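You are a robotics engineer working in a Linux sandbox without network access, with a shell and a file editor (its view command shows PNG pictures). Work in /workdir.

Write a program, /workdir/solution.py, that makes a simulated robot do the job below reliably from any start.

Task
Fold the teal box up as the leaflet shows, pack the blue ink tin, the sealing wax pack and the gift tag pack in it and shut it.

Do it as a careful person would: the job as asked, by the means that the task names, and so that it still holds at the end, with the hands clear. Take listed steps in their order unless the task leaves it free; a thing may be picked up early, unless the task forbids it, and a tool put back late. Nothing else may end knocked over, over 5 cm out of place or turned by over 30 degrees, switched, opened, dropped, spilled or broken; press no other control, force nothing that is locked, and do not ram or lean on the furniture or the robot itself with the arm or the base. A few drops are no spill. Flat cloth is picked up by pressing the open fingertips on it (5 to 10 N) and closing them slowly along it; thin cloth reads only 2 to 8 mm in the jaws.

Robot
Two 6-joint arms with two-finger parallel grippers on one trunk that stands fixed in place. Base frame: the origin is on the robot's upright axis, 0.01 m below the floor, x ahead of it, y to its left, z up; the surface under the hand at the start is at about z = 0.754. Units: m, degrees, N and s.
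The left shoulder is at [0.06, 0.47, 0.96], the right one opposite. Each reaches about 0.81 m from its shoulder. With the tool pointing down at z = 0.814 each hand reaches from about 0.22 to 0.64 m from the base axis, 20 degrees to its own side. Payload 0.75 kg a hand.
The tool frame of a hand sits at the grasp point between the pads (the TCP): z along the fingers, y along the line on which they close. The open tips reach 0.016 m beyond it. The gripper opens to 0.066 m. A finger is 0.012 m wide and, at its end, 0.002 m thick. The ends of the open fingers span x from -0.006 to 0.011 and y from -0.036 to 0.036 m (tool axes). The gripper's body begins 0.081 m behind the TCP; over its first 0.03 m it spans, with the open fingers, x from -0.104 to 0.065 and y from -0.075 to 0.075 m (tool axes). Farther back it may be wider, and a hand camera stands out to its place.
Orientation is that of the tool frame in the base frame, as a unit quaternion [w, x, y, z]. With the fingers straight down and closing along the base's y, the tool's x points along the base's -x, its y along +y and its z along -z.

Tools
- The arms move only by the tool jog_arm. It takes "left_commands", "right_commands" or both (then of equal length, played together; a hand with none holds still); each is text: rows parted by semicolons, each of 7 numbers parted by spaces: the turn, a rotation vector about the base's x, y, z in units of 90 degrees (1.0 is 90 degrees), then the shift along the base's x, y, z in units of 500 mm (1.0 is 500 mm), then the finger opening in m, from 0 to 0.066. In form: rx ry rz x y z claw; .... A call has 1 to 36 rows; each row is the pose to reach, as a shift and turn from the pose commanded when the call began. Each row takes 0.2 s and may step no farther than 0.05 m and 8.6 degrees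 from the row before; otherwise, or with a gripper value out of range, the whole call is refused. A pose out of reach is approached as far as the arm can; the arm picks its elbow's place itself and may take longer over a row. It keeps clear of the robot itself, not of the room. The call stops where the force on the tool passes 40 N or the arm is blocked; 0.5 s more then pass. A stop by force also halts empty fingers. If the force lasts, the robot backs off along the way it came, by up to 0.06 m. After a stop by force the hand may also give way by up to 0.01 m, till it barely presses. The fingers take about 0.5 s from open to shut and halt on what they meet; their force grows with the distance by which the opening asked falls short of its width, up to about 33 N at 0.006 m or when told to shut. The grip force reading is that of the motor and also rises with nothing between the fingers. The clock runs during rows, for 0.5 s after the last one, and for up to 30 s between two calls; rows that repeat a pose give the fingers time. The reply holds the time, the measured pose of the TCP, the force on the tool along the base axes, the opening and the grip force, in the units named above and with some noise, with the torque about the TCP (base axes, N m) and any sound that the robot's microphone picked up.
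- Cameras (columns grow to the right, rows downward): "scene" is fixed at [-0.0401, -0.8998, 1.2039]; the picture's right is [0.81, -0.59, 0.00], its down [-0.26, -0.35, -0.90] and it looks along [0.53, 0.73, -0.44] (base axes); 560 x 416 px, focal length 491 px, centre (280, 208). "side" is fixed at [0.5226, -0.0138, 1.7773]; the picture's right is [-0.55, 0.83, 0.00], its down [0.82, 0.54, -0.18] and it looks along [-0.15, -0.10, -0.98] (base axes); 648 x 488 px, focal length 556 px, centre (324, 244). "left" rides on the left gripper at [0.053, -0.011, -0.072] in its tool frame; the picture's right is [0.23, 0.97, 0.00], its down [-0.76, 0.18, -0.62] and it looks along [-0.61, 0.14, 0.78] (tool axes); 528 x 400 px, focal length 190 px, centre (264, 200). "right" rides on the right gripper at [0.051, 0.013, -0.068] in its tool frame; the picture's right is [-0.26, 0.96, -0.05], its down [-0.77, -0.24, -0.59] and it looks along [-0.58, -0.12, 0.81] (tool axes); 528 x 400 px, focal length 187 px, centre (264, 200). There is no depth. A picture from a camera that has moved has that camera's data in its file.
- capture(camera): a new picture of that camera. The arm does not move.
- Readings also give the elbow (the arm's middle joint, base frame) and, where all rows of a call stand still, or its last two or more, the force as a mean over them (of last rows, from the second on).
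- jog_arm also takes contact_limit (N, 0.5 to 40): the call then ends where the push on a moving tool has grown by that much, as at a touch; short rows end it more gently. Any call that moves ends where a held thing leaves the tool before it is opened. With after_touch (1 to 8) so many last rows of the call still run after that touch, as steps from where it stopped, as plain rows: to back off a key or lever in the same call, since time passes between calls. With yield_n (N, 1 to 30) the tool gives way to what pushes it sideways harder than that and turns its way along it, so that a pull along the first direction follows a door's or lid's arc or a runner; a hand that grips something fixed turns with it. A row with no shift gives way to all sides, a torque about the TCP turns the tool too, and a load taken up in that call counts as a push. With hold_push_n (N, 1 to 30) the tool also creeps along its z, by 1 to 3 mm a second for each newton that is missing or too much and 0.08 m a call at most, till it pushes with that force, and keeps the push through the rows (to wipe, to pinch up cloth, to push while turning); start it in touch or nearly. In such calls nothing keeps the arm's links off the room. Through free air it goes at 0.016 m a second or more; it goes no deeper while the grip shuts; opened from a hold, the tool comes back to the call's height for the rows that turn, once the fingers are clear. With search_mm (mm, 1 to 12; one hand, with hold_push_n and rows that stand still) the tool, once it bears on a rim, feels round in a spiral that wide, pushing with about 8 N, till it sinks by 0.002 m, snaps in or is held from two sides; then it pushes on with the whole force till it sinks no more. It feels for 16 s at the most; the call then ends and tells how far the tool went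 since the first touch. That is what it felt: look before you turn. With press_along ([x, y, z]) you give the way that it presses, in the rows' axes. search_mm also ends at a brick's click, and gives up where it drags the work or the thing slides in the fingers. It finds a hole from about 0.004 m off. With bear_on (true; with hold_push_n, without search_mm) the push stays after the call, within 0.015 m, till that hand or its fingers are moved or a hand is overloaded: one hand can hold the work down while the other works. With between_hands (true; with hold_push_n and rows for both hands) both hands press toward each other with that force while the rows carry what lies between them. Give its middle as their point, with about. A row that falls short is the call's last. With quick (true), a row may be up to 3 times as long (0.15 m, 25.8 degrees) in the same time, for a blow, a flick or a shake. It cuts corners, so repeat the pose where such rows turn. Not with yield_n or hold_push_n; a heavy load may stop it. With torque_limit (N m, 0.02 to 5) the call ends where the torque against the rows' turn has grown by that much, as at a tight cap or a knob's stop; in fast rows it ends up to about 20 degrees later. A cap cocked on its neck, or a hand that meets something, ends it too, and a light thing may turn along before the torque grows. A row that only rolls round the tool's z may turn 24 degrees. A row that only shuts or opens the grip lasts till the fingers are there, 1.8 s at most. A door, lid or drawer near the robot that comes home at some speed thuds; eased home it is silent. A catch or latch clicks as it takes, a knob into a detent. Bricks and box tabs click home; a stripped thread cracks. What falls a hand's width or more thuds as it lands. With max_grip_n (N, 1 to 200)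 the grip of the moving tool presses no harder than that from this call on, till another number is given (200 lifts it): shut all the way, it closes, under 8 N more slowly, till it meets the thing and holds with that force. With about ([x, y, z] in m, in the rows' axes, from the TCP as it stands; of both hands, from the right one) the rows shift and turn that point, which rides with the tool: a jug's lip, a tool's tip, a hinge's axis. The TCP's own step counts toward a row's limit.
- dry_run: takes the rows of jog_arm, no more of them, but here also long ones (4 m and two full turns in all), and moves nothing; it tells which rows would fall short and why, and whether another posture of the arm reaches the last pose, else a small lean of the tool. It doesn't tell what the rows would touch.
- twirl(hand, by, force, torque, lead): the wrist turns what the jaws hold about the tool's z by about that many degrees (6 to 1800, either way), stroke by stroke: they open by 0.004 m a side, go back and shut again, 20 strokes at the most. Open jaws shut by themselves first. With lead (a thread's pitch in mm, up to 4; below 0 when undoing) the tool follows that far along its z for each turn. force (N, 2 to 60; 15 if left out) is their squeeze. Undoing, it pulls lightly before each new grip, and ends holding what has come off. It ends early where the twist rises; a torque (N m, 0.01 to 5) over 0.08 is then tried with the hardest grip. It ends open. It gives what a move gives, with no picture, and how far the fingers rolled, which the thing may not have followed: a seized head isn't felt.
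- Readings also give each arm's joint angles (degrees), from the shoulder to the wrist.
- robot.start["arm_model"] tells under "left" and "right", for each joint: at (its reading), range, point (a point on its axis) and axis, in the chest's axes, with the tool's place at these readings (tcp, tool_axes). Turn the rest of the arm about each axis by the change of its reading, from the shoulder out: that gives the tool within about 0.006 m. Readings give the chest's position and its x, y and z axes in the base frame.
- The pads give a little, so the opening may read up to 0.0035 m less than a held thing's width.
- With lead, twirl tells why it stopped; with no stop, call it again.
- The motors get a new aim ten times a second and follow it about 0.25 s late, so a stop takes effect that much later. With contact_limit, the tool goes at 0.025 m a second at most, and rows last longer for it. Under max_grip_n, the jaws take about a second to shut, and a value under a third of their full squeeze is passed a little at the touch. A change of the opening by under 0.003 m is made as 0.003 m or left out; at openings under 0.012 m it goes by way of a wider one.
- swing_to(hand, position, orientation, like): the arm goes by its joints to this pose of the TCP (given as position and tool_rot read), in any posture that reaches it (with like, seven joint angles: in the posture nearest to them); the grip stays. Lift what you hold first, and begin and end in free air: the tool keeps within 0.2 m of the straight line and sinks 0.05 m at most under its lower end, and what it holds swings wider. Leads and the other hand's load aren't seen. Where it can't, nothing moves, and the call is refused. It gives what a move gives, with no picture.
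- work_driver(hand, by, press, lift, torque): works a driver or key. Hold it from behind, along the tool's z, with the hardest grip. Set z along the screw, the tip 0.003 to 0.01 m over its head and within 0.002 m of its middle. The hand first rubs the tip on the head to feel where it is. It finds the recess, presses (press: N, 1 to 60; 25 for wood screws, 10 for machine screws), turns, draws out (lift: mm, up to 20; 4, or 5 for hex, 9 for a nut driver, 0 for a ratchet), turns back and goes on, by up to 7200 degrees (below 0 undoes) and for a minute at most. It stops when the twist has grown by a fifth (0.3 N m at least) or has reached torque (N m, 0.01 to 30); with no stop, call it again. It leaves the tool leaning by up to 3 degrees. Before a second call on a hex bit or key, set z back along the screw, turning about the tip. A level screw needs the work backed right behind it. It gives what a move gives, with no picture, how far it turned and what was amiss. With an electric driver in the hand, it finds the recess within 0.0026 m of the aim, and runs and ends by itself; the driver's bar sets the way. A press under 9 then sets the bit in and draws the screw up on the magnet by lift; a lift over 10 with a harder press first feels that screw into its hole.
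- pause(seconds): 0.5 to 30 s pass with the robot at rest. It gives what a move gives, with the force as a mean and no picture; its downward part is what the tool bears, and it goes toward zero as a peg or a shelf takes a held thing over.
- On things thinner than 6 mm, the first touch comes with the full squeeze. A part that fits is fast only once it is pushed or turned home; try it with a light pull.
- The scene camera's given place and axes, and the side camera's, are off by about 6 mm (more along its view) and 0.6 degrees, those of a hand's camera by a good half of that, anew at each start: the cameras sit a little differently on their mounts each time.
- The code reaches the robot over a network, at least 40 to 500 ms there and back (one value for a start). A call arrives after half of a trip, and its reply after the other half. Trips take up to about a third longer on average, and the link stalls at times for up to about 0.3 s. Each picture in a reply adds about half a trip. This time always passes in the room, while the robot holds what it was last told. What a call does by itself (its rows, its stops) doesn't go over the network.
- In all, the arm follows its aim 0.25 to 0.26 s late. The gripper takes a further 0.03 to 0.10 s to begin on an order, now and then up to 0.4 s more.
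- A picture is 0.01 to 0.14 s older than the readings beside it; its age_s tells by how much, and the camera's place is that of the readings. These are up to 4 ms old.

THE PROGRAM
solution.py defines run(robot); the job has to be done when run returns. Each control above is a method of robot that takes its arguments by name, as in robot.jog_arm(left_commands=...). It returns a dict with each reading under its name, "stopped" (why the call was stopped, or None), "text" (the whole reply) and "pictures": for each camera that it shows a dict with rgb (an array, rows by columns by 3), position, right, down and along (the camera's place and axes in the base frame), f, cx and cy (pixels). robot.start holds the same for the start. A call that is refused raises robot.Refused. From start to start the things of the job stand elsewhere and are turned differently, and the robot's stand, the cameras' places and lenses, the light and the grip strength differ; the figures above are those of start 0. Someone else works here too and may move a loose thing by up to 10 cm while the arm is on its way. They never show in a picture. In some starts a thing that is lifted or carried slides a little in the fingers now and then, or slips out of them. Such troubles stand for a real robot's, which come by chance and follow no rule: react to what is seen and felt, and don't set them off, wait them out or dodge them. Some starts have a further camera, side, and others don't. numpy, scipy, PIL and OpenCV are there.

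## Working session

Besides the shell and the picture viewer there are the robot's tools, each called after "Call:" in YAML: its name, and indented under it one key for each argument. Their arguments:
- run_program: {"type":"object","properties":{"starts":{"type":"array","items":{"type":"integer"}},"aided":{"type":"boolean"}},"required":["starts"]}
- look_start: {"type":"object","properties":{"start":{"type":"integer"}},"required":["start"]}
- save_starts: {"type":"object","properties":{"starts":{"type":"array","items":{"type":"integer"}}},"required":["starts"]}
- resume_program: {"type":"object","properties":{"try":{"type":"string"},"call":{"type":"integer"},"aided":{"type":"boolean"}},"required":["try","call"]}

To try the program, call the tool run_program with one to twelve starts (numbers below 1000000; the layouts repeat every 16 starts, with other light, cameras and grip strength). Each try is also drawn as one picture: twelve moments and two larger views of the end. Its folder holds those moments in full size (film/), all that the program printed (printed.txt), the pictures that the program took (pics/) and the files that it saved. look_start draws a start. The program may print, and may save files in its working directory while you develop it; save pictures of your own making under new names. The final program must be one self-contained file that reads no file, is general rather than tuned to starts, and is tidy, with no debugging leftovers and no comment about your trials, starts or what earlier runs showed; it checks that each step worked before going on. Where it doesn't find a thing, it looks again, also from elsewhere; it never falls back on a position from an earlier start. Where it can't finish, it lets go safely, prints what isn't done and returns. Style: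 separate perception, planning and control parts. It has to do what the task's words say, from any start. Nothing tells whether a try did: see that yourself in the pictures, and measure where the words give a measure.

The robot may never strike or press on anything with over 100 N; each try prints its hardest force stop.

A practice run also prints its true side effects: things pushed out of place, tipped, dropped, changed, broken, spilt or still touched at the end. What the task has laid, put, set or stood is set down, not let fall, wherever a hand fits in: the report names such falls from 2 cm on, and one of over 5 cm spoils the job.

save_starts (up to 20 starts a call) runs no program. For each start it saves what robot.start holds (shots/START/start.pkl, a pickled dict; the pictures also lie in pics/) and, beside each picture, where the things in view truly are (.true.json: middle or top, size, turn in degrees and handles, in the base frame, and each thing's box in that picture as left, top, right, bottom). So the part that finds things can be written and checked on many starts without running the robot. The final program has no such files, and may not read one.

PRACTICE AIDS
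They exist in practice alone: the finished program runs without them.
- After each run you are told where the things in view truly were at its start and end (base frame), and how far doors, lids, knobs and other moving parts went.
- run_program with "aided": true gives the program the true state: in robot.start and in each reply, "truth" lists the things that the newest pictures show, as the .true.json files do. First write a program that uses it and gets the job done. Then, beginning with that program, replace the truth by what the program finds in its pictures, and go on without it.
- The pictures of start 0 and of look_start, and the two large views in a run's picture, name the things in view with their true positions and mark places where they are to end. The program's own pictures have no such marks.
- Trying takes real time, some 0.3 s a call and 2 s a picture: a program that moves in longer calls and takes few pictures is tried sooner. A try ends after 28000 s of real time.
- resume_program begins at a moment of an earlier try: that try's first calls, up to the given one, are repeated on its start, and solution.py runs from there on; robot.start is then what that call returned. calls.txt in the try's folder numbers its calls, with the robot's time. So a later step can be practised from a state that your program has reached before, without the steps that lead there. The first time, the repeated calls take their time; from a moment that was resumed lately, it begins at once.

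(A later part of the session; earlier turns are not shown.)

Call:
run_program:
  starts: [62,63,64,65,66,67,68,69,70,72,74,75]

```text
start 62: the program ran to its end; ended at 1551 s after 666 calls; force stops 0; side effects: none; picture: runs/081_start62/film.png
truly, at the start (base frame, m): teal box middle [0.393, -0.114, 0.753], turned 177.0 degrees; blue ink tin middle [0.44, 0.197, 0.765], turned 164.0 degrees; teal box inside top [0.393, -0.116, 0.755], turned 177.0 degrees; sealing wax pack middle [0.513, 0.197, 0.765], turned -92.0 degrees; gift tag pack middle [0.596, 0.164, 0.764], turned -107.0 degrees; teal box back wall middle [0.388, -0.222, 0.753], turned to -0.0 degrees (shut 90.0, open 0.0); teal box right side middle [0.272, -0.108, 0.753], turned to 0.0 degrees (shut 90.0, open 0.0); teal box left side middle [0.513, -0.119, 0.753], turned to 0.0 degrees (shut 90.0, open 0.0); teal box right back ear middle [0.267, -0.216, 0.753], turned to 0.0 degrees (shut 90.0, open 0.0); teal box left back ear middle [0.508, -0.227, 0.753], turned to 0.0 degrees (shut 90.0, open 0.0); teal box front wall middle [0.398, -0.006, 0.753], turned to -0.0 degrees (shut 90.0, open 0.0); teal box lid middle [0.383, -0.325, 0.753], turned to 0.0 degrees (shut 90.0, open 0.0); teal box wall top middle [0.399, 0.024, 0.753], turned to -0.0 degrees (shut 90.0, open 0.0); teal box right front ear middle [0.277, -0.001, 0.753], turned to -0.0 degrees (shut 90.0, open 0.0); teal box left front ear middle [0.518, -0.012, 0.753], turned to -0.0 degrees (shut 90.0, open 0.0); teal box inner wall middle [0.4, 0.054, 0.753], turned to -0.0 degrees (shut 90.0, open 0.0)
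truly, at the end (base frame, m): teal box middle [0.368, -0.016, 0.753], turned -176.0 degrees; blue ink tin middle [0.329, -0.002, 0.764], turned 94.0 degrees; teal box inside top [0.368, -0.017, 0.755], turned -176.0 degrees; sealing wax pack middle [0.382, -0.063, 0.764], turned 4.0 degrees; gift tag pack middle [0.395, 0.0, 0.763], turned -87.0 degrees; teal box right back ear middle [0.309, -0.099, 0.78], turned to 89.5 degrees (shut 90.0, open 0.0); teal box back wall middle [0.374, -0.098, 0.78], turned to 87.6 degrees (shut 90.0, open 0.0); box leaflet middle [0.642, -0.279, 0.884], turned -95.0 degrees; teal box wall top middle [0.362, 0.063, 0.806], turned to 91.7 degrees (shut 90.0, open 0.0); teal box front wall middle [0.362, 0.066, 0.78], turned to 89.5 degrees (shut 90.0, open 0.0); teal box left back ear middle [0.438, -0.089, 0.78], turned to 89.5 degrees (shut 90.0, open 0.0); teal box right front ear middle [0.297, 0.058, 0.78], turned to 89.6 degrees (shut 90.0, open 0.0); picking tray middle [0.522, 0.173, 0.758], turned -106.0 degrees; teal box inner wall middle [0.362, 0.059, 0.78], turned to 87.5 degrees (shut 90.0, open 0.0); teal box lid flap middle [0.363, 0.054, 0.784], turned to 87.2 degrees (shut 90.0, open 0.0); teal box left front ear middle [0.426, 0.067, 0.78], turned to 89.6 degrees (shut 90.0, open 0.0)
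truly, parts that move: teal box back wall turns from 90 (shut) to 0 (open) degrees: -0 at the start, -1.9 to 90.5 on the way, 87.6 at the end; teal box right side turns from 90 (shut) to 0 (open) degrees: 0 at the start, 0 to 144.4 on the way, 89.6 at the end; teal box left side turns from 90 (shut) to 0 (open) degrees: 0 at the start, 0 to 146.6 on the way, 90.3 at the end; teal box right back ear turns from 90 (shut) to 0 (open) degrees: 0 at the start, -22.9 to 153.7 on the way, 89.5 at the end; teal box left back ear turns from 90 (shut) to 0 (open) degrees: 0 at the start, -27.9 to 150.4 on the way, 89.5 at the end; teal box front wall turns from 90 (shut) to 0 (open) degrees: -0 at the start, -3.5 to 89.8 on the way, 89.5 at the end; teal box lid turns from 90 (shut) to 0 (open) degrees: 0 at the start, -0.6 to 92.5 on the way, 92.5 at the end; teal box wall top turns from 90 (shut) to 0 (open) degrees: -0 at the start, -0.1 to 97.5 on the way, 91.7 at the end

start 63: the program ran to its end; ended at 1510 s after 718 calls; force stops 0; side effects: none; picture: runs/081_start63/film.png
truly, at the start (base frame, m): teal box middle [0.361, -0.152, 0.754], turned 168.0 degrees; blue ink tin middle [0.455, 0.283, 0.765], turned 53.0 degrees; teal box inside top [0.361, -0.153, 0.755], turned 168.0 degrees; sealing wax pack middle [0.445, 0.186, 0.765], turned -13.0 degrees; gift tag pack middle [0.422, 0.103, 0.765], turned 16.0 degrees; picking tray middle [0.438, 0.206, 0.758], turned -8.0 degrees; teal box front wall middle [0.384, -0.046, 0.754], turned to -0.0 degrees (shut 90.0, open 0.0); teal box right side middle [0.244, -0.126, 0.754], turned to 0.0 degrees (shut 90.0, open 0.0); teal box wall top middle [0.391, -0.017, 0.754], turned to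 -0.0 degrees (shut 90.0, open 0.0); teal box right front ear middle [0.267, -0.021, 0.754], turned to -0.0 degrees (shut 90.0, open 0.0); teal box inner wall middle [0.397, 0.012, 0.754], turned to -0.0 degrees (shut 90.0, open 0.0); teal box back wall middle [0.338, -0.258, 0.754], turned to -0.0 degrees (shut 90.0, open 0.0); teal box left side middle [0.479, -0.177, 0.754], turned to 0.0 degrees (shut 90.0, open 0.0); teal box left front ear middle [0.502, -0.072, 0.754], turned to -0.0 degrees (shut 90.0, open 0.0); teal box right back ear middle [0.221, -0.231, 0.754], turned to 0.0 degrees (shut 90.0, open 0.0); teal box left back ear middle [0.456, -0.282, 0.754], turned to 0.0 degrees (shut 90.0, open 0.0)
truly, at the end (base frame, m): teal box middle [0.322, -0.06, 0.754], turned -171.0 degrees; blue ink tin middle [0.281, -0.049, 0.764], turned -80.0 degrees; teal box inside top [0.322, -0.062, 0.755], turned -171.0 degrees; sealing wax pack middle [0.337, -0.109, 0.764], turned 9.0 degrees; gift tag pack middle [0.351, -0.039, 0.764], turned -82.0 degrees; picking tray middle [0.439, 0.214, 0.758], turned -8.0 degrees; teal box right back ear middle [0.27, -0.148, 0.78], turned to 89.5 degrees (shut 90.0, open 0.0); teal box back wall middle [0.335, -0.142, 0.78], turned to 87.6 degrees (shut 90.0, open 0.0); box leaflet middle [0.606, -0.292, 0.885], turned -109.0 degrees; teal box left back ear middle [0.398, -0.127, 0.78], turned to 89.5 degrees (shut 90.0, open 0.0); teal box lid middle [0.323, -0.067, 0.807], turned to 92.4 degrees (shut 90.0, open 0.0); teal box right lid wing middle [0.235, -0.077, 0.786], turned to 94.8 degrees (shut 90.0, open 0.0); teal box right side middle [0.229, -0.075, 0.78], turned to 89.8 degrees (shut 90.0, open 0.0); teal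 box wall top middle [0.309, 0.018, 0.807], turned to 93.4 degrees (shut 90.0, open 0.0); teal box left lid wing middle [0.409, -0.05, 0.786], turned to 94.8 degrees (shut 90.0, open 0.0); teal box left front ear middle [0.373, 0.028, 0.78], turned to 89.6 degrees (shut 90.0, open 0.0)
truly, parts that move: teal box front wall turns from 90 (shut) to 0 (open) degrees: -0 at the start, -1.6 to 90.8 on the way, 89.5 at the end; teal box right side turns from 90 (shut) to 0 (open) degrees: 0 at the start, 0 to 143.5 on the way, 89.8 at the end; teal box wall top turns from 90 (shut) to 0 (open) degrees: -0 at the start, -0.2 to 97.4 on the way, 93.4 at the end; teal box right front ear turns from 90 (shut) to 0 (open) degrees: -0 at the start, -20.5 to 141.8 on the way, 89.6 at the end; teal box inner wall turns from 90 (shut) to 0 (open) degrees: -0 at the start, -0 to 110 on the way, 85.8 at the end; teal box back wall turns from 90 (shut) to 0 (open) degrees: -0 at the start, -12.5 to 90.5 on the way, 87.6 at the end; teal box left side turns from 90 (shut) to 0 (open) degrees: 0 at the start, 0 to 143.6 on the way, 89.8 at the end; teal box left front ear turns from 90 (shut) to 0 (open) degrees: -0 at the start, -21.3 to 141.7 on the way, 89.6 at the end

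start 64: the program ran to its end; ended at 1440 s after 665 calls; force stops 0; side effects: none; picture: runs/081_start64/film.png
truly, at the start (base frame, m): teal box middle [0.377, -0.227, 0.756], turned 171.0 degrees; blue ink tin middle [0.506, 0.159, 0.768], turned 160.0 degrees; teal box inside top [0.377, -0.229, 0.757], turned 171.0 degrees; sealing wax pack middle [0.52, 0.08, 0.767], turned 17.0 degrees; gift tag pack middle [0.545, 0.0, 0.767], turned -176.0 degrees; teal box left back ear middle [0.48, -0.352, 0.756], turned to 0.0 degrees (shut 90.0, open 0.0); box leaflet middle [0.643, -0.383, 0.887], turned -106.0 degrees; teal box left side middle [0.496, -0.245, 0.756], turned to 0.0 degrees (shut 90.0, open 0.0); teal box back wall middle [0.361, -0.334, 0.756], turned to -0.0 degrees (shut 90.0, open 0.0); teal box left lid wing middle [0.453, -0.456, 0.756], turned to 0.0 degrees (shut 90.0, open 0.0); teal box lid middle [0.345, -0.436, 0.756], turned to 0.0 degrees (shut 90.0, open 0.0); teal box left front ear middle [0.513, -0.139, 0.756], turned to -0.0 degrees (shut 90.0, open 0.0); teal box front wall middle [0.394, -0.12, 0.756], turned to -0.0 degrees (shut 90.0, open 0.0); teal box right back ear middle [0.242, -0.315, 0.756], turned to 0.0 degrees (shut 90.0, open 0.0); teal box right side middle [0.258, -0.208, 0.756], turned to 0.0 degrees (shut 90.0, open 0.0); teal box right lid wing middle [0.236, -0.422, 0.756], turned to 0.0 degrees (shut 90.0, open 0.0)
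truly, at the end (base frame, m): teal box middle [0.368, -0.059, 0.756], turned -175.0 degrees; blue ink tin middle [0.33, -0.045, 0.767], turned 94.0 degrees; teal box inside top [0.368, -0.061, 0.757], turned -175.0 degrees; sealing wax pack middle [0.385, -0.106, 0.766], turned 4.0 degrees; gift tag pack middle [0.402, -0.041, 0.766], turned -83.0 degrees; teal box right back ear middle [0.31, -0.143, 0.783], turned to 89.5 degrees (shut 90.0, open 0.0); teal box back wall middle [0.375, -0.142, 0.783], turned to 87.6 degrees (shut 90.0, open 0.0); teal box left back ear middle [0.439, -0.133, 0.782], turned to 89.5 degrees (shut 90.0, open 0.0); box leaflet middle [0.648, -0.383, 0.887], turned -106.0 degrees; teal box lid middle [0.369, -0.067, 0.809], turned to 92.5 degrees (shut 90.0, open 0.0); teal box right lid wing middle [0.28, -0.07, 0.788], turned to 92.8 degrees (shut 90.0, open 0.0); teal box right side middle [0.274, -0.067, 0.783], turned to 89.6 degrees (shut 90.0, open 0.0); teal box wall top middle [0.362, 0.019, 0.809], turned to 92.4 degrees (shut 90.0, open 0.0); teal box left lid wing middle [0.456, -0.056, 0.788], turned to 94.4 degrees (shut 90.0, open 0.0); teal box front wall middle [0.362, 0.022, 0.783], turned to 89.5 degrees (shut 90.0, open 0.0); teal box right front ear middle [0.297, 0.014, 0.783], turned to 89.6 degrees (shut 90.0, open 0.0)
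truly, parts that move: teal box left back ear turns from 90 (shut) to 0 (open) degrees: 0 at the start, -21.2 to 151.5 on the way, 89.5 at the end; teal box left side turns from 90 (shut) to 0 (open) degrees: 0 at the start, 0 to 145.4 on the way, 90.2 at the end; teal box back wall turns from 90 (shut) to 0 (open) degrees: -0 at the start, -3.3 to 90.5 on the way, 87.6 at the end; teal box left lid wing turns from 90 (shut) to 0 (open) degrees: 0 at the start, 0 to 159.5 on the way, 94.4 at the end; teal box lid turns from 90 (shut) to 0 (open) degrees: 0 at the start, -0.7 to 92.5 on the way, 92.5 at the end; teal box left front ear turns from 90 (shut) to 0 (open) degrees: -0 at the start, -20.9 to 142.2 on the way, 89.6 at the end; teal box front wall turns from 90 (shut) to 0 (open) degrees: -0 at the start, -2.3 to 90 on the way, 89.5 at the end; teal box right back ear turns from 90 (shut) to 0 (open) degrees: 0 at the start, -27.9 to 153.5 on the way, 89.5 at the end

start 65: the program ran to its end; ended at 1487 s after 670 calls; force stops 0; side effects: none; picture: runs/081_start65/film.png
truly, at the start (base frame, m): teal box middle [0.333, -0.059, 0.753], turned -173.0 degrees; blue ink tin middle [0.344, 0.212, 0.765], turned 32.0 degrees; teal box inside top [0.333, -0.061, 0.755], turned -173.0 degrees; sealing wax pack middle [0.328, 0.29, 0.766], turned -6.0 degrees; gift tag pack middle [0.337, 0.364, 0.764], turned 171.0 degrees; picking tray middle [0.342, 0.292, 0.758], turned -7.0 degrees; teal box front wall middle [0.32, 0.048, 0.753], turned to -0.0 degrees (shut 90.0, open 0.0); teal box right side middle [0.213, -0.073, 0.753], turned to 0.0 degrees (shut 90.0, open 0.0); teal box right front ear middle [0.201, 0.033, 0.753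], turned to -0.0 degrees (shut 90.0, open 0.0); teal box wall top middle [0.317, 0.078, 0.753], turned to -0.0 degrees (shut 90.0, open 0.0); teal box inner wall middle [0.313, 0.107, 0.753], turned to -0.0 degrees (shut 90.0, open 0.0); teal box back wall middle [0.346, -0.167, 0.753], turned to -0.0 degrees (shut 90.0, open 0.0); teal box right back ear middle [0.226, -0.18, 0.753], turned to 0.0 degrees (shut 90.0, open 0.0); teal box left side middle [0.453, -0.045, 0.753], turned to 0.0 degrees (shut 90.0, open 0.0); teal box left front ear middle [0.44, 0.062, 0.753], turned to -0.0 degrees (shut 90.0, open 0.0); teal box left back ear middle [0.465, -0.152, 0.753], turned to 0.0 degrees (shut 90.0, open 0.0)
truly, at the end (base frame, m): teal box middle [0.353, -0.036, 0.753], turned -161.0 degrees; blue ink tin middle [0.314, -0.031, 0.764], turned -71.0 degrees; teal box inside top [0.354, -0.038, 0.755], turned -161.0 degrees; sealing wax pack middle [0.38, -0.077, 0.764], turned -161.0 degrees; gift tag pack middle [0.379, -0.008, 0.763], turned -71.0 degrees; picking tray middle [0.342, 0.292, 0.758], turned -7.0 degrees; teal box right back ear middle [0.318, -0.131, 0.78], turned to 89.6 degrees (shut 90.0, open 0.0); teal box back wall middle [0.38, -0.114, 0.78], turned to 87.6 degrees (shut 90.0, open 0.0); teal box right lid wing middle [0.271, -0.069, 0.785], turned to 92.3 degrees (shut 90.0, open 0.0); teal box right side middle [0.264, -0.067, 0.78], turned to 89.8 degrees (shut 90.0, open 0.0); teal box left back ear middle [0.44, -0.089, 0.78], turned to 89.5 degrees (shut 90.0, open 0.0); teal box lid middle [0.356, -0.043, 0.806], turned to 92.6 degrees (shut 90.0, open 0.0); teal box wall top middle [0.327, 0.038, 0.806], turned to 94.8 degrees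 (shut 90.0, open 0.0); teal box left front ear middle [0.389, 0.059, 0.78], turned to 89.6 degrees (shut 90.0, open 0.0); teal box front wall middle [0.326, 0.041, 0.78], turned to 89.5 degrees (shut 90.0, open 0.0); teal box inner wall middle [0.329, 0.035, 0.78], turned to 84.4 degrees (shut 90.0, open 0.0)
truly, parts that move: teal box front wall turns from 90 (shut) to 0 (open) degrees: -0 at the start, -1.3 to 90.6 on the way, 89.5 at the end; teal box right side turns from 90 (shut) to 0 (open) degrees: 0 at the start, 0 to 142 on the way, 89.8 at the end; teal box right front ear turns from 90 (shut) to 0 (open) degrees: -0 at the start, -16.2 to 140.9 on the way, 89.6 at the end; teal box wall top turns from 90 (shut) to 0 (open) degrees: -0 at the start, -0.1 to 97.6 on the way, 94.8 at the end; teal box inner wall turns from 90 (shut) to 0 (open) degrees: -0 at the start, -0 to 110 on the way, 84.4 at the end; teal box back wall turns from 90 (shut) to 0 (open) degrees: -0 at the start, -3.6 to 90.5 on the way, 87.6 at the end; teal box right back ear turns from 90 (shut) to 0 (open) degrees: 0 at the start, -16.1 to 152.9 on the way, 89.6 at the end; teal box left side turns from 90 (shut) to 0 (open) degrees: 0 at the start, 0 to 147.2 on the way, 90 at the end

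start 66: the program ran to its end; ended at 1660 s after 712 calls; force stops 1, the hardest at 40 N; side effects: none; picture: runs/081_start66/film.png
truly, at the start (base frame, m): teal box middle [0.352, -0.146, 0.738], turned -175.0 degrees; blue ink tin middle [0.332, 0.157, 0.75], turned 83.0 degrees; teal box inside top [0.352, -0.147, 0.74], turned -175.0 degrees; sealing wax pack middle [0.401, 0.175, 0.75], turned -64.0 degrees; gift tag pack middle [0.463, 0.219, 0.749], turned 37.0 degrees; picking tray middle [0.402, 0.184, 0.742], turned -70.0 degrees; teal box right side middle [0.232, -0.157, 0.738], turned to 0.0 degrees (shut 90.0, open 0.0); teal box inner wall middle [0.337, 0.021, 0.738], turned to -0.0 degrees (shut 90.0, open 0.0); teal box back wall middle [0.362, -0.254, 0.738], turned to -0.0 degrees (shut 90.0, open 0.0); teal box front wall middle [0.342, -0.038, 0.738], turned to -0.0 degrees (shut 90.0, open 0.0); teal box wall top middle [0.34, -0.008, 0.738], turned to -0.0 degrees (shut 90.0, open 0.0); teal box right back ear middle [0.242, -0.264, 0.738], turned to 0.0 degrees (shut 90.0, open 0.0); teal box right front ear middle [0.222, -0.049, 0.738], turned to -0.0 degrees (shut 90.0, open 0.0); teal box left side middle [0.472, -0.135, 0.738], turned to 0.0 degrees (shut 90.0, open 0.0); teal box left back ear middle [0.482, -0.242, 0.738], turned to 0.0 degrees (shut 90.0, open 0.0); teal box left front ear middle [0.462, -0.028, 0.738], turned to -0.0 degrees (shut 90.0, open 0.0)
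truly, at the end (base frame, m): teal box middle [0.345, -0.033, 0.738], turned -171.0 degrees; blue ink tin middle [0.308, -0.024, 0.749], turned -81.0 degrees; teal box inside top [0.345, -0.035, 0.74], turned -171.0 degrees; sealing wax pack middle [0.361, -0.082, 0.749], turned -171.0 degrees; gift tag pack middle [0.374, -0.011, 0.748], turned -80.0 degrees; picking tray middle [0.402, 0.184, 0.742], turned -70.0 degrees; teal box right back ear middle [0.293, -0.121, 0.765], turned to 90.2 degrees (shut 90.0, open 0.0); teal box back wall middle [0.358, -0.115, 0.765], turned to 87.7 degrees (shut 90.0, open 0.0); teal box left back ear middle [0.421, -0.1, 0.765], turned to 89.8 degrees (shut 90.0, open 0.0); box leaflet middle [0.653, -0.243, 0.869], turned -101.0 degrees; teal box lid middle [0.346, -0.04, 0.79], turned to 93.3 degrees (shut 90.0, open 0.0); teal box wall top middle [0.332, 0.044, 0.791], turned to 88.1 degrees (shut 90.0, open 0.0); teal box right lid wing middle [0.258, -0.051, 0.769], turned to 93.0 degrees (shut 90.0, open 0.0); teal box right side middle [0.252, -0.048, 0.765], turned to 89.4 degrees (shut 90.0, open 0.0); teal box front wall middle [0.332, 0.047, 0.765], turned to 89.5 degrees (shut 90.0, open 0.0); teal box left front ear middle [0.396, 0.054, 0.765], turned to 89.6 degrees (shut 90.0, open 0.0)
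truly, parts that move: teal box right side turns from 90 (shut) to 0 (open) degrees: 0 at the start, 0 to 140.1 on the way, 89.4 at the end; teal box inner wall turns from 90 (shut) to 0 (open) degrees: -0 at the start, -0 to 121 on the way, 91.1 at the end; teal box back wall turns from 90 (shut) to 0 (open) degrees: -0 at the start, -3.1 to 90.5 on the way, 87.7 at the end; teal box front wall turns from 90 (shut) to 0 (open) degrees: -0 at the start, -3.7 to 91.5 on the way, 89.5 at the end; teal box wall top turns from 90 (shut) to 0 (open) degrees: -0 at the start, -0.2 to 88.8 on the way, 88.1 at the end; teal box right back ear turns from 90 (shut) to 0 (open) degrees: 0 at the start, -11.4 to 153.6 on the way, 90.2 at the end; teal box right front ear turns from 90 (shut) to 0 (open) degrees: -0 at the start, -11.4 to 140.7 on the way, 89.6 at the end; teal box left side turns from 90 (shut) to 0 (open) degrees: 0 at the start, 0 to 143.2 on the way, 90 at the end

start 67: the program ran to its end; ended at 1434 s after 658 calls; force stops 1, the hardest at 40 N; side effects: none; picture: runs/081_start67/film.png
truly, at the start (base frame, m): teal box middle [0.402, -0.086, 0.737], turned -164.0 degrees; blue ink tin middle [0.257, 0.215, 0.749], turned -42.0 degrees; teal box inside top [0.403, -0.088, 0.738], turned -164.0 degrees; sealing wax pack middle [0.343, 0.232, 0.749], turned 142.0 degrees; gift tag pack middle [0.414, 0.246, 0.748], turned -34.0 degrees; picking tray middle [0.327, 0.24, 0.741], turned -86.0 degrees; teal box right side middle [0.286, -0.12, 0.737], turned to 0.0 degrees (shut 90.0, open 0.0); teal box inner wall middle [0.355, 0.075, 0.737], turned to -0.0 degrees (shut 90.0, open 0.0); teal box front wall middle [0.371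, 0.018, 0.737], turned to -0.0 degrees (shut 90.0, open 0.0); teal box right front ear middle [0.256, -0.017, 0.737], turned to -0.0 degrees (shut 90.0, open 0.0); teal box wall top middle [0.363, 0.046, 0.737], turned to -0.0 degrees (shut 90.0, open 0.0); teal box back wall middle [0.433, -0.19, 0.737], turned to -0.0 degrees (shut 90.0, open 0.0); teal box right back ear middle [0.317, -0.223, 0.737], turned to 0.0 degrees (shut 90.0, open 0.0); teal box left front ear middle [0.487, 0.051, 0.737], turned to -0.0 degrees (shut 90.0, open 0.0); teal box left side middle [0.518, -0.052, 0.737], turned to 0.0 degrees (shut 90.0, open 0.0); desk calendar middle [0.648, 0.422, 0.83], turned 118.0 degrees
truly, at the end (base frame, m): teal box middle [0.358, -0.037, 0.737], turned -161.0 degrees; blue ink tin middle [0.322, -0.033, 0.748], turned 109.0 degrees; teal box inside top [0.359, -0.039, 0.738], turned -161.0 degrees; sealing wax pack middle [0.383, -0.081, 0.748], turned 20.0 degrees; gift tag pack middle [0.384, -0.01, 0.747], turned 110.0 degrees; picking tray middle [0.327, 0.24, 0.741], turned -86.0 degrees; teal box right back ear middle [0.323, -0.133, 0.763], turned to 89.5 degrees (shut 90.0, open 0.0); teal box back wall middle [0.385, -0.116, 0.763], turned to 87.6 degrees (shut 90.0, open 0.0); desk calendar middle [0.648, 0.422, 0.83], turned 118.0 degrees; teal box right lid wing middle [0.276, -0.069, 0.769], turned to 94.2 degrees (shut 90.0, open 0.0); teal box right side middle [0.269, -0.068, 0.763], turned to 89.9 degrees (shut 90.0, open 0.0); teal box left back ear middle [0.445, -0.091, 0.763], turned to 89.5 degrees (shut 90.0, open 0.0); teal box lid middle [0.361, -0.044, 0.79], turned to 92.5 degrees (shut 90.0, open 0.0); teal box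 wall top middle [0.333, 0.037, 0.79], turned to 93.5 degrees (shut 90.0, open 0.0); teal box left front ear middle [0.394, 0.058, 0.763], turned to 89.6 degrees (shut 90.0, open 0.0); teal box front wall middle [0.332, 0.04, 0.763], turned to 89.5 degrees (shut 90.0, open 0.0)
truly, parts that move: teal box right side turns from 90 (shut) to 0 (open) degrees: 0 at the start, 0 to 145.1 on the way, 89.9 at the end; teal box inner wall turns from 90 (shut) to 0 (open) degrees: -0 at the start, -0 to 111 on the way, 85.7 at the end; teal box front wall turns from 90 (shut) to 0 (open) degrees: -0 at the start, -2.1 to 90.4 on the way, 89.5 at the end; teal box right front ear turns from 90 (shut) to 0 (open) degrees: -0 at the start, -24.8 to 141.9 on the way, 89.6 at the end; teal box wall top turns from 90 (shut) to 0 (open) degrees: -0 at the start, -0.1 to 97.6 on the way, 93.5 at the end; teal box back wall turns from 90 (shut) to 0 (open) degrees: -0 at the start, -1.7 to 90.5 on the way, 87.6 at the end; teal box right back ear turns from 90 (shut) to 0 (open) degrees: 0 at the start, -24.8 to 152.9 on the way, 89.5 at the end; teal box left front ear turns from 90 (shut) to 0 (open) degrees: -0 at the start, -21 to 140.9 on the way, 89.6 at the end

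start 68: the program ran to its end; ended at 1462 s after 643 calls; force stops 0; side effects: none; picture: runs/081_start68/film.png
truly, at the start (base frame, m): teal box middle [0.403, -0.13, 0.749], turned -171.0 degrees; blue ink tin middle [0.604, 0.186, 0.761], turned 173.0 degrees; teal box inside top [0.403, -0.132, 0.751], turned -171.0 degrees; sealing wax pack middle [0.493, 0.182, 0.761], turned -75.0 degrees; gift tag pack middle [0.409, 0.169, 0.761], turned -96.0 degrees; teal box right side middle [0.284, -0.149, 0.749], turned to 0.0 degrees (shut 90.0, open 0.0); teal box right front ear middle [0.267, -0.043, 0.749], turned to -0.0 degrees (shut 90.0, open 0.0); teal box front wall middle [0.386, -0.023, 0.749], turned to -0.0 degrees (shut 90.0, open 0.0); teal box right back ear middle [0.301, -0.256, 0.749], turned to 0.0 degrees (shut 90.0, open 0.0); teal box wall top middle [0.381, 0.006, 0.749], turned to -0.0 degrees (shut 90.0, open 0.0); teal box back wall middle [0.42, -0.237, 0.749], turned to -0.0 degrees (shut 90.0, open 0.0); teal box inner wall middle [0.376, 0.035, 0.749], turned to -0.0 degrees (shut 90.0, open 0.0); teal box left side middle [0.522, -0.111, 0.749], turned to 0.0 degrees (shut 90.0, open 0.0); picking tray middle [0.514, 0.172, 0.754], turned -92.0 degrees; teal box left front ear middle [0.505, -0.005, 0.749], turned to -0.0 degrees (shut 90.0, open 0.0); teal box left back ear middle [0.539, -0.217, 0.749], turned to 0.0 degrees (shut 90.0, open 0.0)
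truly, at the end (base frame, m): teal box middle [0.375, -0.016, 0.749], turned -171.0 degrees; blue ink tin middle [0.338, -0.008, 0.76], turned 100.0 degrees; teal box inside top [0.376, -0.018, 0.751], turned -171.0 degrees; sealing wax pack middle [0.39, -0.065, 0.759], turned -170.0 degrees; gift tag pack middle [0.407, 0.007, 0.759], turned 100.0 degrees; teal box right back ear middle [0.324, -0.104, 0.776], turned to 89.8 degrees (shut 90.0, open 0.0); teal box back wall middle [0.389, -0.098, 0.776], turned to 87.6 degrees (shut 90.0, open 0.0); teal box wall top middle [0.363, 0.061, 0.802], turned to 94.6 degrees (shut 90.0, open 0.0); picking tray middle [0.515, 0.172, 0.754], turned -94.0 degrees; teal box front wall middle [0.362, 0.064, 0.776], turned to 89.5 degrees (shut 90.0, open 0.0); teal box left back ear middle [0.452, -0.083, 0.776], turned to 89.5 degrees (shut 90.0, open 0.0); teal box inner wall middle [0.363, 0.057, 0.775], turned to 84.6 degrees (shut 90.0, open 0.0); teal box right front ear middle [0.299, 0.051, 0.776], turned to 89.6 degrees (shut 90.0, open 0.0); teal box lid flap middle [0.364, 0.053, 0.779], turned to 87.1 degrees (shut 90.0, open 0.0); teal box left front ear middle [0.427, 0.072, 0.776], turned to 89.6 degrees (shut 90.0, open 0.0); teal box right lid wing middle [0.287, -0.035, 0.781], turned to 88.2 degrees (shut 90.0, open 0.0)
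truly, parts that move: teal box right side turns from 90 (shut) to 0 (open) degrees: 0 at the start, 0 to 147.8 on the way, 90.1 at the end; teal box right front ear turns from 90 (shut) to 0 (open) degrees: -0 at the start, -30.3 to 141.5 on the way, 89.6 at the end; teal box front wall turns from 90 (shut) to 0 (open) degrees: -0 at the start, -3.1 to 90.7 on the way, 89.5 at the end; teal box right back ear turns from 90 (shut) to 0 (open) degrees: 0 at the start, -30.3 to 153.3 on the way, 89.8 at the end; teal box wall top turns from 90 (shut) to 0 (open) degrees: -0 at the start, -0.1 to 98.2 on the way, 94.6 at the end; teal box back wall turns from 90 (shut) to 0 (open) degrees: -0 at the start, -2.3 to 90.5 on the way, 87.6 at the end; teal box inner wall turns from 90 (shut) to 0 (open) degrees: -0 at the start, -0 to 110 on the way, 84.6 at the end; teal box left side turns from 90 (shut) to 0 (open) degrees: 0 at the start, 0 to 144.8 on the way, 89.9 at the end

start 69: the program ran to its end; ended at 1645 s after 728 calls; force stops 0; side effects: none; picture: runs/081_start69/film.png
truly, at the start (base frame, m): teal box middle [0.326, 0.043, 0.744], turned -176.0 degrees; blue ink tin middle [0.216, 0.352, 0.755], turned 50.0 degrees; teal box inside top [0.326, 0.041, 0.745], turned -176.0 degrees; sealing wax pack middle [0.283, 0.337, 0.756], turned 83.0 degrees; gift tag pack middle [0.37, 0.342, 0.755], turned 6.0 degrees; teal box right side middle [0.206, 0.034, 0.744], turned to 0.0 degrees (shut 90.0, open 0.0); teal box front wall middle [0.318, 0.151, 0.744], turned to -0.0 degrees (shut 90.0, open 0.0); teal box right front ear middle [0.198, 0.141, 0.744], turned to -0.0 degrees (shut 90.0, open 0.0); teal box wall top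 middle [0.316, 0.18, 0.744], turned to -0.0 degrees (shut 90.0, open 0.0); teal box back wall middle [0.334, -0.065, 0.744], turned to -0.0 degrees (shut 90.0, open 0.0); teal box right back ear middle [0.214, -0.074, 0.744], turned to 0.0 degrees (shut 90.0, open 0.0); teal box inner wall middle [0.314, 0.21, 0.744], turned to -0.0 degrees (shut 90.0, open 0.0); teal box left side middle [0.446, 0.051, 0.744], turned to 0.0 degrees (shut 90.0, open 0.0); teal box left front ear middle [0.438, 0.159, 0.744], turned to -0.0 degrees (shut 90.0, open 0.0); teal box left back ear middle [0.454, -0.056, 0.744], turned to 0.0 degrees (shut 90.0, open 0.0); teal box lid middle [0.341, -0.168, 0.744], turned to 0.0 degrees (shut 90.0, open 0.0)
truly, at the end (base frame, m): teal box middle [0.353, -0.058, 0.744], turned -171.0 degrees; blue ink tin middle [0.316, -0.048, 0.754], turned 99.0 degrees; teal box inside top [0.354, -0.06, 0.745], turned -171.0 degrees; sealing wax pack middle [0.37, -0.105, 0.754], turned 6.0 degrees; gift tag pack middle [0.384, -0.031, 0.754], turned 99.0 degrees; picking tray middle [0.285, 0.349, 0.749], turned -86.0 degrees; teal box right back ear middle [0.301, -0.145, 0.77], turned to 89.5 degrees (shut 90.0, open 0.0); teal box back wall middle [0.366, -0.14, 0.77], turned to 87.7 degrees (shut 90.0, open 0.0); teal box left back ear middle [0.429, -0.126, 0.77], turned to 89.5 degrees (shut 90.0, open 0.0); teal box lid middle [0.354, -0.065, 0.797], turned to 92.5 degrees (shut 90.0, open 0.0); teal box right lid wing middle [0.267, -0.075, 0.776], turned to 93.2 degrees (shut 90.0, open 0.0); teal box right side middle [0.26, -0.072, 0.77], turned to 89.8 degrees (shut 90.0, open 0.0); teal box wall top middle [0.341, 0.02, 0.797],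 turned to 93.7 degrees (shut 90.0, open 0.0); box leaflet middle [0.621, 0.151, 0.875], turned -83.0 degrees; teal box left lid wing middle [0.44, -0.048, 0.776], turned to 96.9 degrees (shut 90.0, open 0.0); teal box front wall middle [0.341, 0.023, 0.77], turned to 89.5 degrees (shut 90.0, open 0.0)
truly, parts that move: teal box right side turns from 90 (shut) to 0 (open) degrees: 0 at the start, 0 to 148.9 on the way, 89.8 at the end; teal box front wall turns from 90 (shut) to 0 (open) degrees: -0 at the start, -0.9 to 90 on the way, 89.5 at the end; teal box right front ear turns from 90 (shut) to 0 (open) degrees: -0 at the start, -40.5 to 141.2 on the way, 89.6 at the end; teal box wall top turns from 90 (shut) to 0 (open) degrees: -0 at the start, -0.1 to 97.6 on the way, 93.7 at the end; teal box back wall turns from 90 (shut) to 0 (open) degrees: -0 at the start, -2.4 to 90.5 on the way, 87.7 at the end; teal box right back ear turns from 90 (shut) to 0 (open) degrees: 0 at the start, -40.5 to 153.2 on the way, 89.5 at the end; teal box inner wall turns from 90 (shut) to 0 (open) degrees: -0 at the start, -0 to 109.3 on the way, 85.6 at the end; teal box left side turns from 90 (shut) to 0 (open) degrees: 0 at the start, 0 to 146.7 on the way, 89.9 at the end

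start 70: the program ran to its end; ended at 1627 s after 689 calls; force stops 1, the hardest at 47 N; side effects: none; picture: runs/081_start70/film.png
truly, at the start (base frame, m): teal box middle [0.339, -0.087, 0.747], turned 179.0 degrees; blue ink tin middle [0.277, 0.371, 0.758], turned 64.0 degrees; teal box inside top [0.338, -0.089, 0.749], turned 179.0 degrees; sealing wax pack middle [0.282, 0.289, 0.76], turned -143.0 degrees; gift tag pack middle [0.306, 0.208, 0.758], turned -105.0 degrees; teal box front wall middle [0.34, 0.021, 0.747], turned to -0.0 degrees (shut 90.0, open 0.0); teal box right front ear middle [0.22, 0.022, 0.747], turned to -0.0 degrees (shut 90.0, open 0.0); teal box wall top middle [0.341, 0.051, 0.747], turned to -0.0 degrees (shut 90.0, open 0.0); picking tray middle [0.306, 0.282, 0.752], turned 2.0 degrees; teal box right side middle [0.218, -0.085, 0.747], turned to 0.0 degrees (shut 90.0, open 0.0); teal box inner wall middle [0.341, 0.08, 0.747], turned to -0.0 degrees (shut 90.0, open 0.0); teal box left front ear middle [0.461, 0.019, 0.747], turned to -0.0 degrees (shut 90.0, open 0.0); teal box back wall middle [0.337, -0.195, 0.747], turned to -0.0 degrees (shut 90.0, open 0.0); teal box left side middle [0.459, -0.089, 0.747], turned to 0.0 degrees (shut 90.0, open 0.0); teal box right back ear middle [0.216, -0.193, 0.747], turned to 0.0 degrees (shut 90.0, open 0.0); lotion bottle middle [0.777, 0.273, 0.832], turned -172.0 degrees
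truly, at the end (base frame, m): teal box middle [0.321, -0.057, 0.747], turned -167.0 degrees; blue ink tin middle [0.283, -0.043, 0.757], turned 103.0 degrees; teal box inside top [0.322, -0.058, 0.749], turned -167.0 degrees; sealing wax pack middle [0.337, -0.103, 0.758], turned -167.0 degrees; gift tag pack middle [0.35, -0.027, 0.757], turned 103.0 degrees; picking tray middle [0.305, 0.283, 0.752], turned 2.0 degrees; teal box right back ear middle [0.276, -0.148, 0.774], turned to 89.5 degrees (shut 90.0, open 0.0); teal box back wall middle [0.34, -0.137, 0.774], turned to 87.6 degrees (shut 90.0, open 0.0); teal box left back ear middle [0.402, -0.118, 0.774], turned to 89.5 degrees (shut 90.0, open 0.0); teal box lid middle [0.323, -0.063, 0.8], turned to 92.4 degrees (shut 90.0, open 0.0); teal box right lid wing middle [0.237, -0.08, 0.78], turned to 95.5 degrees (shut 90.0, open 0.0); teal box right side middle [0.23, -0.078, 0.774], turned to 89.4 degrees (shut 90.0, open 0.0); teal box wall top middle [0.303, 0.02, 0.8], turned to 91.0 degrees (shut 90.0, open 0.0); teal box left front ear middle [0.366, 0.035, 0.774], turned to 89.6 degrees (shut 90.0, open 0.0); teal box front wall middle [0.303, 0.023, 0.774], turned to 89.5 degrees (shut 90.0, open 0.0); teal box left lid wing middle [0.407, -0.04, 0.78], turned to 96.0 degrees (shut 90.0, open 0.0)
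truly, parts that move: teal box front wall turns from 90 (shut) to 0 (open) degrees: -0 at the start, -2.4 to 90.7 on the way, 89.5 at the end; teal box right front ear turns from 90 (shut) to 0 (open) degrees: -0 at the start, -27.9 to 141.4 on the way, 89.6 at the end; teal box wall top turns from 90 (shut) to 0 (open) degrees: -0 at the start, -0.1 to 97.6 on the way, 91 at the end; teal box right side turns from 90 (shut) to 0 (open) degrees: 0 at the start, 0 to 146.8 on the way, 89.4 at the end; teal box inner wall turns from 90 (shut) to 0 (open) degrees: -0 at the start, -0.1 to 108.6 on the way, 88.2 at the end; teal box left front ear turns from 90 (shut) to 0 (open) degrees: -0 at the start, -24.1 to 140.4 on the way, 89.6 at the end; teal box back wall turns from 90 (shut) to 0 (open) degrees: -0 at the start, -2.5 to 90.5 on the way, 87.6 at the end; teal box left side turns from 90 (shut) to 0 (open) degrees: 0 at the start, 0 to 144.9 on the way, 89.7 at the end

start 72: the program ran to its end; ended at 1397 s after 627 calls; force stops 0; side effects: none; picture: runs/081_start72/film.png
truly, at the start (base frame, m): teal box middle [0.396, -0.152, 0.744], turned -171.0 degrees; blue ink tin middle [0.536, 0.102, 0.756], turned 77.0 degrees; teal box inside top [0.397, -0.153, 0.746], turned -171.0 degrees; sealing wax pack middle [0.481, 0.188, 0.756], turned -142.0 degrees; gift tag pack middle [0.46, 0.256, 0.756], turned 52.0 degrees; teal box right side middle [0.277, -0.171, 0.744], turned to 0.0 degrees (shut 90.0, open 0.0); teal box right front ear middle [0.26, -0.065, 0.744], turned to -0.0 degrees (shut 90.0, open 0.0); teal box front wall middle [0.379, -0.045, 0.744], turned to -0.0 degrees (shut 90.0, open 0.0); teal box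 wall top middle [0.375, -0.015, 0.744], turned to -0.0 degrees (shut 90.0, open 0.0); teal box inner wall middle [0.37, 0.014, 0.744], turned to -0.0 degrees (shut 90.0, open 0.0); teal box right back ear middle [0.294, -0.277, 0.744], turned to 0.0 degrees (shut 90.0, open 0.0); teal box back wall middle [0.413, -0.259, 0.744], turned to -0.0 degrees (shut 90.0, open 0.0); teal box left side middle [0.516, -0.133, 0.744], turned to 0.0 degrees (shut 90.0, open 0.0); picking tray middle [0.485, 0.175, 0.749], turned 26.0 degrees; teal box left front ear middle [0.498, -0.026, 0.744], turned to -0.0 degrees (shut 90.0, open 0.0); teal box left back ear middle [0.532, -0.239, 0.744], turned to 0.0 degrees (shut 90.0, open 0.0)
truly, at the end (base frame, m): teal box middle [0.375, -0.058, 0.744], turned -175.0 degrees; blue ink tin middle [0.334, -0.048, 0.755], turned 95.0 degrees; teal box inside top [0.375, -0.06, 0.746], turned -175.0 degrees; sealing wax pack middle [0.388, -0.109, 0.755], turned 6.0 degrees; gift tag pack middle [0.406, -0.038, 0.755], turned -84.0 degrees; teal box right back ear middle [0.317, -0.142, 0.771], turned to 89.5 degrees (shut 90.0, open 0.0); teal box back wall middle [0.382, -0.14, 0.771], turned to 87.6 degrees (shut 90.0, open 0.0); picking tray middle [0.485, 0.197, 0.749], turned 26.0 degrees; teal box left back ear middle [0.446, -0.13, 0.771], turned to 89.5 degrees (shut 90.0, open 0.0); teal box lid middle [0.375, -0.065, 0.797], turned to 92.3 degrees (shut 90.0, open 0.0); teal box right lid wing middle [0.287, -0.07, 0.777], turned to 93.5 degrees (shut 90.0, open 0.0); teal box right side middle [0.281, -0.067, 0.771], turned to 89.9 degrees (shut 90.0, open 0.0); teal box wall top middle [0.367, 0.02, 0.797], turned to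 87.4 degrees (shut 90.0, open 0.0); lotion bottle middle [0.685, 0.329, 0.829], turned -127.0 degrees; teal box front wall middle [0.367, 0.023, 0.771], turned to 89.5 degrees (shut 90.0, open 0.0)
truly, parts that move: teal box right side turns from 90 (shut) to 0 (open) degrees: 0 at the start, 0 to 142.2 on the way, 89.9 at the end; teal box right front ear turns from 90 (shut) to 0 (open) degrees: -0 at the start, -16.4 to 142.4 on the way, 89.6 at the end; teal box front wall turns from 90 (shut) to 0 (open) degrees: -0 at the start, -1.9 to 91.3 on the way, 89.5 at the end; teal box wall top turns from 90 (shut) to 0 (open) degrees: -0 at the start, -0.2 to 88 on the way, 87.4 at the end; teal box inner wall turns from 90 (shut) to 0 (open) degrees: -0 at the start, -0 to 122.1 on the way, 91.8 at the end; teal box right back ear turns from 90 (shut) to 0 (open) degrees: 0 at the start, -16.4 to 153.1 on the way, 89.5 at the end; teal box back wall turns from 90 (shut) to 0 (open) degrees: -0 at the start, -1.9 to 90.5 on the way, 87.6 at the end; teal box left side turns from 90 (shut) to 0 (open) degrees: 0 at the start, 0 to 142 on the way, 89.4 at the end

start 74: the program ran to its end; ended at 1834 s after 802 calls; force stops 0; side effects: none; picture: runs/081_start74/film.png
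truly, at the start (base frame, m): teal box middle [0.377, -0.246, 0.746], turned 176.0 degrees; blue ink tin middle [0.42, 0.009, 0.757], turned -63.0 degrees; teal box inside top [0.377, -0.248, 0.748], turned 176.0 degrees; sealing wax pack middle [0.436, 0.102, 0.757], turned -63.0 degrees; gift tag pack middle [0.483, 0.195, 0.758], turned 155.0 degrees; teal box front wall middle [0.385, -0.138, 0.746], turned to -0.0 degrees (shut 90.0, open 0.0); teal box right side middle [0.257, -0.238, 0.746], turned to 0.0 degrees (shut 90.0, open 0.0); teal box wall top middle [0.387, -0.108, 0.746], turned to -0.0 degrees (shut 90.0, open 0.0); teal box right front ear middle [0.265, -0.13, 0.746], turned to -0.0 degrees (shut 90.0, open 0.0); teal box back wall middle [0.37, -0.354, 0.746], turned to -0.0 degrees (shut 90.0, open 0.0); teal box left side middle [0.498, -0.255, 0.746], turned to 0.0 degrees (shut 90.0, open 0.0); teal box inner wall middle [0.389, -0.079, 0.746], turned to -0.0 degrees (shut 90.0, open 0.0); teal box right back ear middle [0.25, -0.345, 0.746], turned to 0.0 degrees (shut 90.0, open 0.0); teal box left front ear middle [0.505, -0.147, 0.746], turned to -0.0 degrees (shut 90.0, open 0.0); teal box left back ear middle [0.49, -0.362, 0.746], turned to 0.0 degrees (shut 90.0, open 0.0); picking tray middle [0.449, 0.102, 0.751], turned -27.0 degrees
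truly, at the end (base frame, m): teal box middle [0.331, -0.118, 0.746], turned 170.0 degrees; blue ink tin middle [0.297, -0.1, 0.757], turned 81.0 degrees; teal box inside top [0.331, -0.12, 0.748], turned 170.0 degrees; sealing wax pack middle [0.332, -0.17, 0.756], turned 170.0 degrees; gift tag pack middle [0.365, -0.108, 0.758], turned 80.0 degrees; teal box back wall middle [0.316, -0.2, 0.773], turned to 87.7 degrees (shut 90.0, open 0.0); teal box left back ear middle [0.38, -0.207, 0.773], turned to 89.5 degrees (shut 90.0, open 0.0); teal box lid middle [0.33, -0.125, 0.799], turned to 92.7 degrees (shut 90.0, open 0.0); teal box left lid wing middle [0.416, -0.138, 0.778], turned to 95.3 degrees (shut 90.0, open 0.0); teal box left side middle [0.423, -0.135, 0.773], turned to 90.0 degrees (shut 90.0, open 0.0); teal box right lid wing middle [0.243, -0.106, 0.778], turned to 93.7 degrees (shut 90.0, open 0.0); teal box right side middle [0.238, -0.101, 0.773], turned to 89.3 degrees (shut 90.0, open 0.0); box leaflet middle [0.674, -0.345, 0.878], turned -91.0 degrees; teal box wall top middle [0.345, -0.041, 0.799], turned to 91.4 degrees (shut 90.0, open 0.0); picking tray middle [0.448, 0.103, 0.751], turned -27.0 degrees; teal box lid flap middle [0.344, -0.049, 0.776], turned to 87.0 degrees (shut 90.0, open 0.0)
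truly, parts that move: teal box front wall turns from 90 (shut) to 0 (open) degrees: -0 at the start, -2.4 to 90.7 on the way, 89.5 at the end; teal box right side turns from 90 (shut) to 0 (open) degrees: 0 at the start, 0 to 145.6 on the way, 89.3 at the end; teal box wall top turns from 90 (shut) to 0 (open) degrees: -0 at the start, -0.1 to 97.9 on the way, 91.4 at the end; teal box right front ear turns from 90 (shut) to 0 (open) degrees: -0 at the start, -26.1 to 141.8 on the way, 89.6 at the end; teal box back wall turns from 90 (shut) to 0 (open) degrees: -0 at the start, -1.7 to 90.5 on the way, 87.7 at the end; teal box left side turns from 90 (shut) to 0 (open) degrees: 0 at the start, 0 to 147.4 on the way, 90 at the end; teal box inner wall turns from 90 (shut) to 0 (open) degrees: -0 at the start, -0 to 108.3 on the way, 87.9 at the end; teal box right back ear turns from 90 (shut) to 0 (open) degrees: 0 at the start, -26.1 to 152.5 on the way, 89.7 at the end

start 75: the program ran to its end; ended at 1481 s after 699 calls; force stops 1, the hardest at 40 N; side effects: none; picture: runs/081_start75/film.png
truly, at the start (base frame, m): teal box middle [0.323, -0.219, 0.74], turned -178.0 degrees; blue ink tin middle [0.389, 0.219, 0.752], turned -14.0 degrees; teal box inside top [0.323, -0.221, 0.742], turned -178.0 degrees; sealing wax pack middle [0.378, 0.134, 0.752], turned 149.0 degrees; gift tag pack middle [0.356, 0.044, 0.752], turned 42.0 degrees; teal box left side middle [0.444, -0.216, 0.74], turned to 0.0 degrees (shut 90.0, open 0.0); picking tray middle [0.378, 0.134, 0.745], turned 179.0 degrees; teal box back wall middle [0.326, -0.328, 0.74], turned to -0.0 degrees (shut 90.0, open 0.0); teal box front wall middle [0.319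, -0.111, 0.74], turned to -0.0 degrees (shut 90.0, open 0.0); teal box left back ear middle [0.447, -0.323, 0.74], turned to 0.0 degrees (shut 90.0, open 0.0); teal box left front ear middle [0.44, -0.108, 0.74], turned to -0.0 degrees (shut 90.0, open 0.0); teal box wall top middle [0.318, -0.081, 0.74], turned to -0.0 degrees (shut 90.0, open 0.0); box leaflet middle [0.573, -0.361, 0.872], turned -87.0 degrees; teal box right side middle [0.202, -0.223, 0.74], turned to 0.0 degrees (shut 90.0, open 0.0); teal box inner wall middle [0.318, -0.052, 0.74], turned to -0.0 degrees (shut 90.0, open 0.0); teal box right back ear middle [0.206, -0.331, 0.74], turned to 0.0 degrees (shut 90.0, open 0.0)
truly, at the end (base frame, m): teal box middle [0.35, -0.185, 0.74], turned 173.0 degrees; blue ink tin middle [0.389, 0.219, 0.752], turned -14.0 degrees; teal box inside top [0.35, -0.187, 0.742], turned 173.0 degrees; sealing wax pack middle [0.378, 0.134, 0.752], turned 149.0 degrees; gift tag pack middle [0.356, 0.044, 0.752], turned 42.0 degrees; teal box lid middle [0.323, -0.395, 0.74], turned to -0.0 degrees (shut 90.0, open 0.0); teal box right back ear middle [0.268, -0.253, 0.774], turned to 90.3 degrees (shut 90.0, open 0.0); teal box lid flap middle [0.311, -0.492, 0.74], turned to 0.0 degrees (shut 90.0, open 0.0); teal box right lid wing middle [0.214, -0.384, 0.74], turned to 0.1 degrees (shut 90.0, open 0.0); teal box left back ear middle [0.408, -0.272, 0.771], turned to 89.2 degrees (shut 90.0, open 0.0); teal box back wall middle [0.336, -0.292, 0.74], turned to -0.0 degrees (shut 90.0, open 0.0); teal box left lid wing middle [0.432, -0.412, 0.74], turned to 0.3 degrees (shut 90.0, open 0.0); box leaflet middle [0.59, -0.366, 0.872], turned -92.0 degrees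; teal box right side middle [0.25, -0.172, 0.766], turned to 75.0 degrees (shut 90.0, open 0.0); teal box left side middle [0.447, -0.198, 0.767], turned to 81.7 degrees (shut 90.0, open 0.0); teal box right front ear middle [0.288, -0.1, 0.774], turned to 93.5 degrees (shut 90.0, open 0.0)
truly, parts that move: teal box left side turns from 90 (shut) to 0 (open) degrees: 0 at the start, 0 to 141.3 on the way, 81.7 at the end; teal box back wall turns from 90 (shut) to 0 (open) degrees: -0 at the start, -1.7 to 8.5 on the way, -0 at the end; teal box front wall turns from 90 (shut) to 0 (open) degrees: -0 at the start, -3.6 to 106.7 on the way, 56.6 at the end; teal box left back ear turns from 90 (shut) to 0 (open) degrees: 0 at the start, -13.8 to 150.9 on the way, 89.2 at the end; teal box left front ear turns from 90 (shut) to 0 (open) degrees: -0 at the start, -13.8 to 154.7 on the way, 94.1 at the end; teal box wall top turns from 90 (shut) to 0 (open) degrees: -0 at the start, -0.1 to 73.1 on the way, 47.5 at the end; teal box right side turns from 90 (shut) to 0 (open) degrees: 0 at the start, 0 to 139.5 on the way, 75 at the end; teal box inner wall turns from 90 (shut) to 0 (open) degrees: -0 at the start, -0 to 154.1 on the way, 131.7 at the end
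Stopped: the front wall's tabs don't click home. Not done: lock the front wall; fold the lid's wings; fold the lid's flap; fold the back wall up; pack the blue ink tin; pack the sealing wax pack; pack the gift tag pack; shut the lid.
```

```bash
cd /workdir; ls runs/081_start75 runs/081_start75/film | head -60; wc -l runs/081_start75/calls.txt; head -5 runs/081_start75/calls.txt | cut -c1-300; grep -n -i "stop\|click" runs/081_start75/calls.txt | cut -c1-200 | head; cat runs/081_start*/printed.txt
```

```text
runs/081_start75:
calls.txt
film
film.png
pics
printed.txt
solution.py

runs/081_start75/film:
00_0s.png
01_41s.png
02_99s.png
03_148s.png
04_238s.png
05_333s.png
06_525s.png
07_748s.png
08_924s.png
09_1084s.png
10_1335s.png
11_1481s.png
699 runs/081_start75/calls.txt
1 0.8 s swing_to
2 1.7 s swing_to
3 3.7 s jog_arm
4 6.3 s jog_arm
5 10.5 s jog_arm
Stopped: the front wall's tabs don't click home. Not done: lock the front wall; fold the lid's wings; fold the lid's flap; fold the back wall up; pack the blue ink tin; pack the sealing wax pack; pack the gift tag pack; shut the lid.
```

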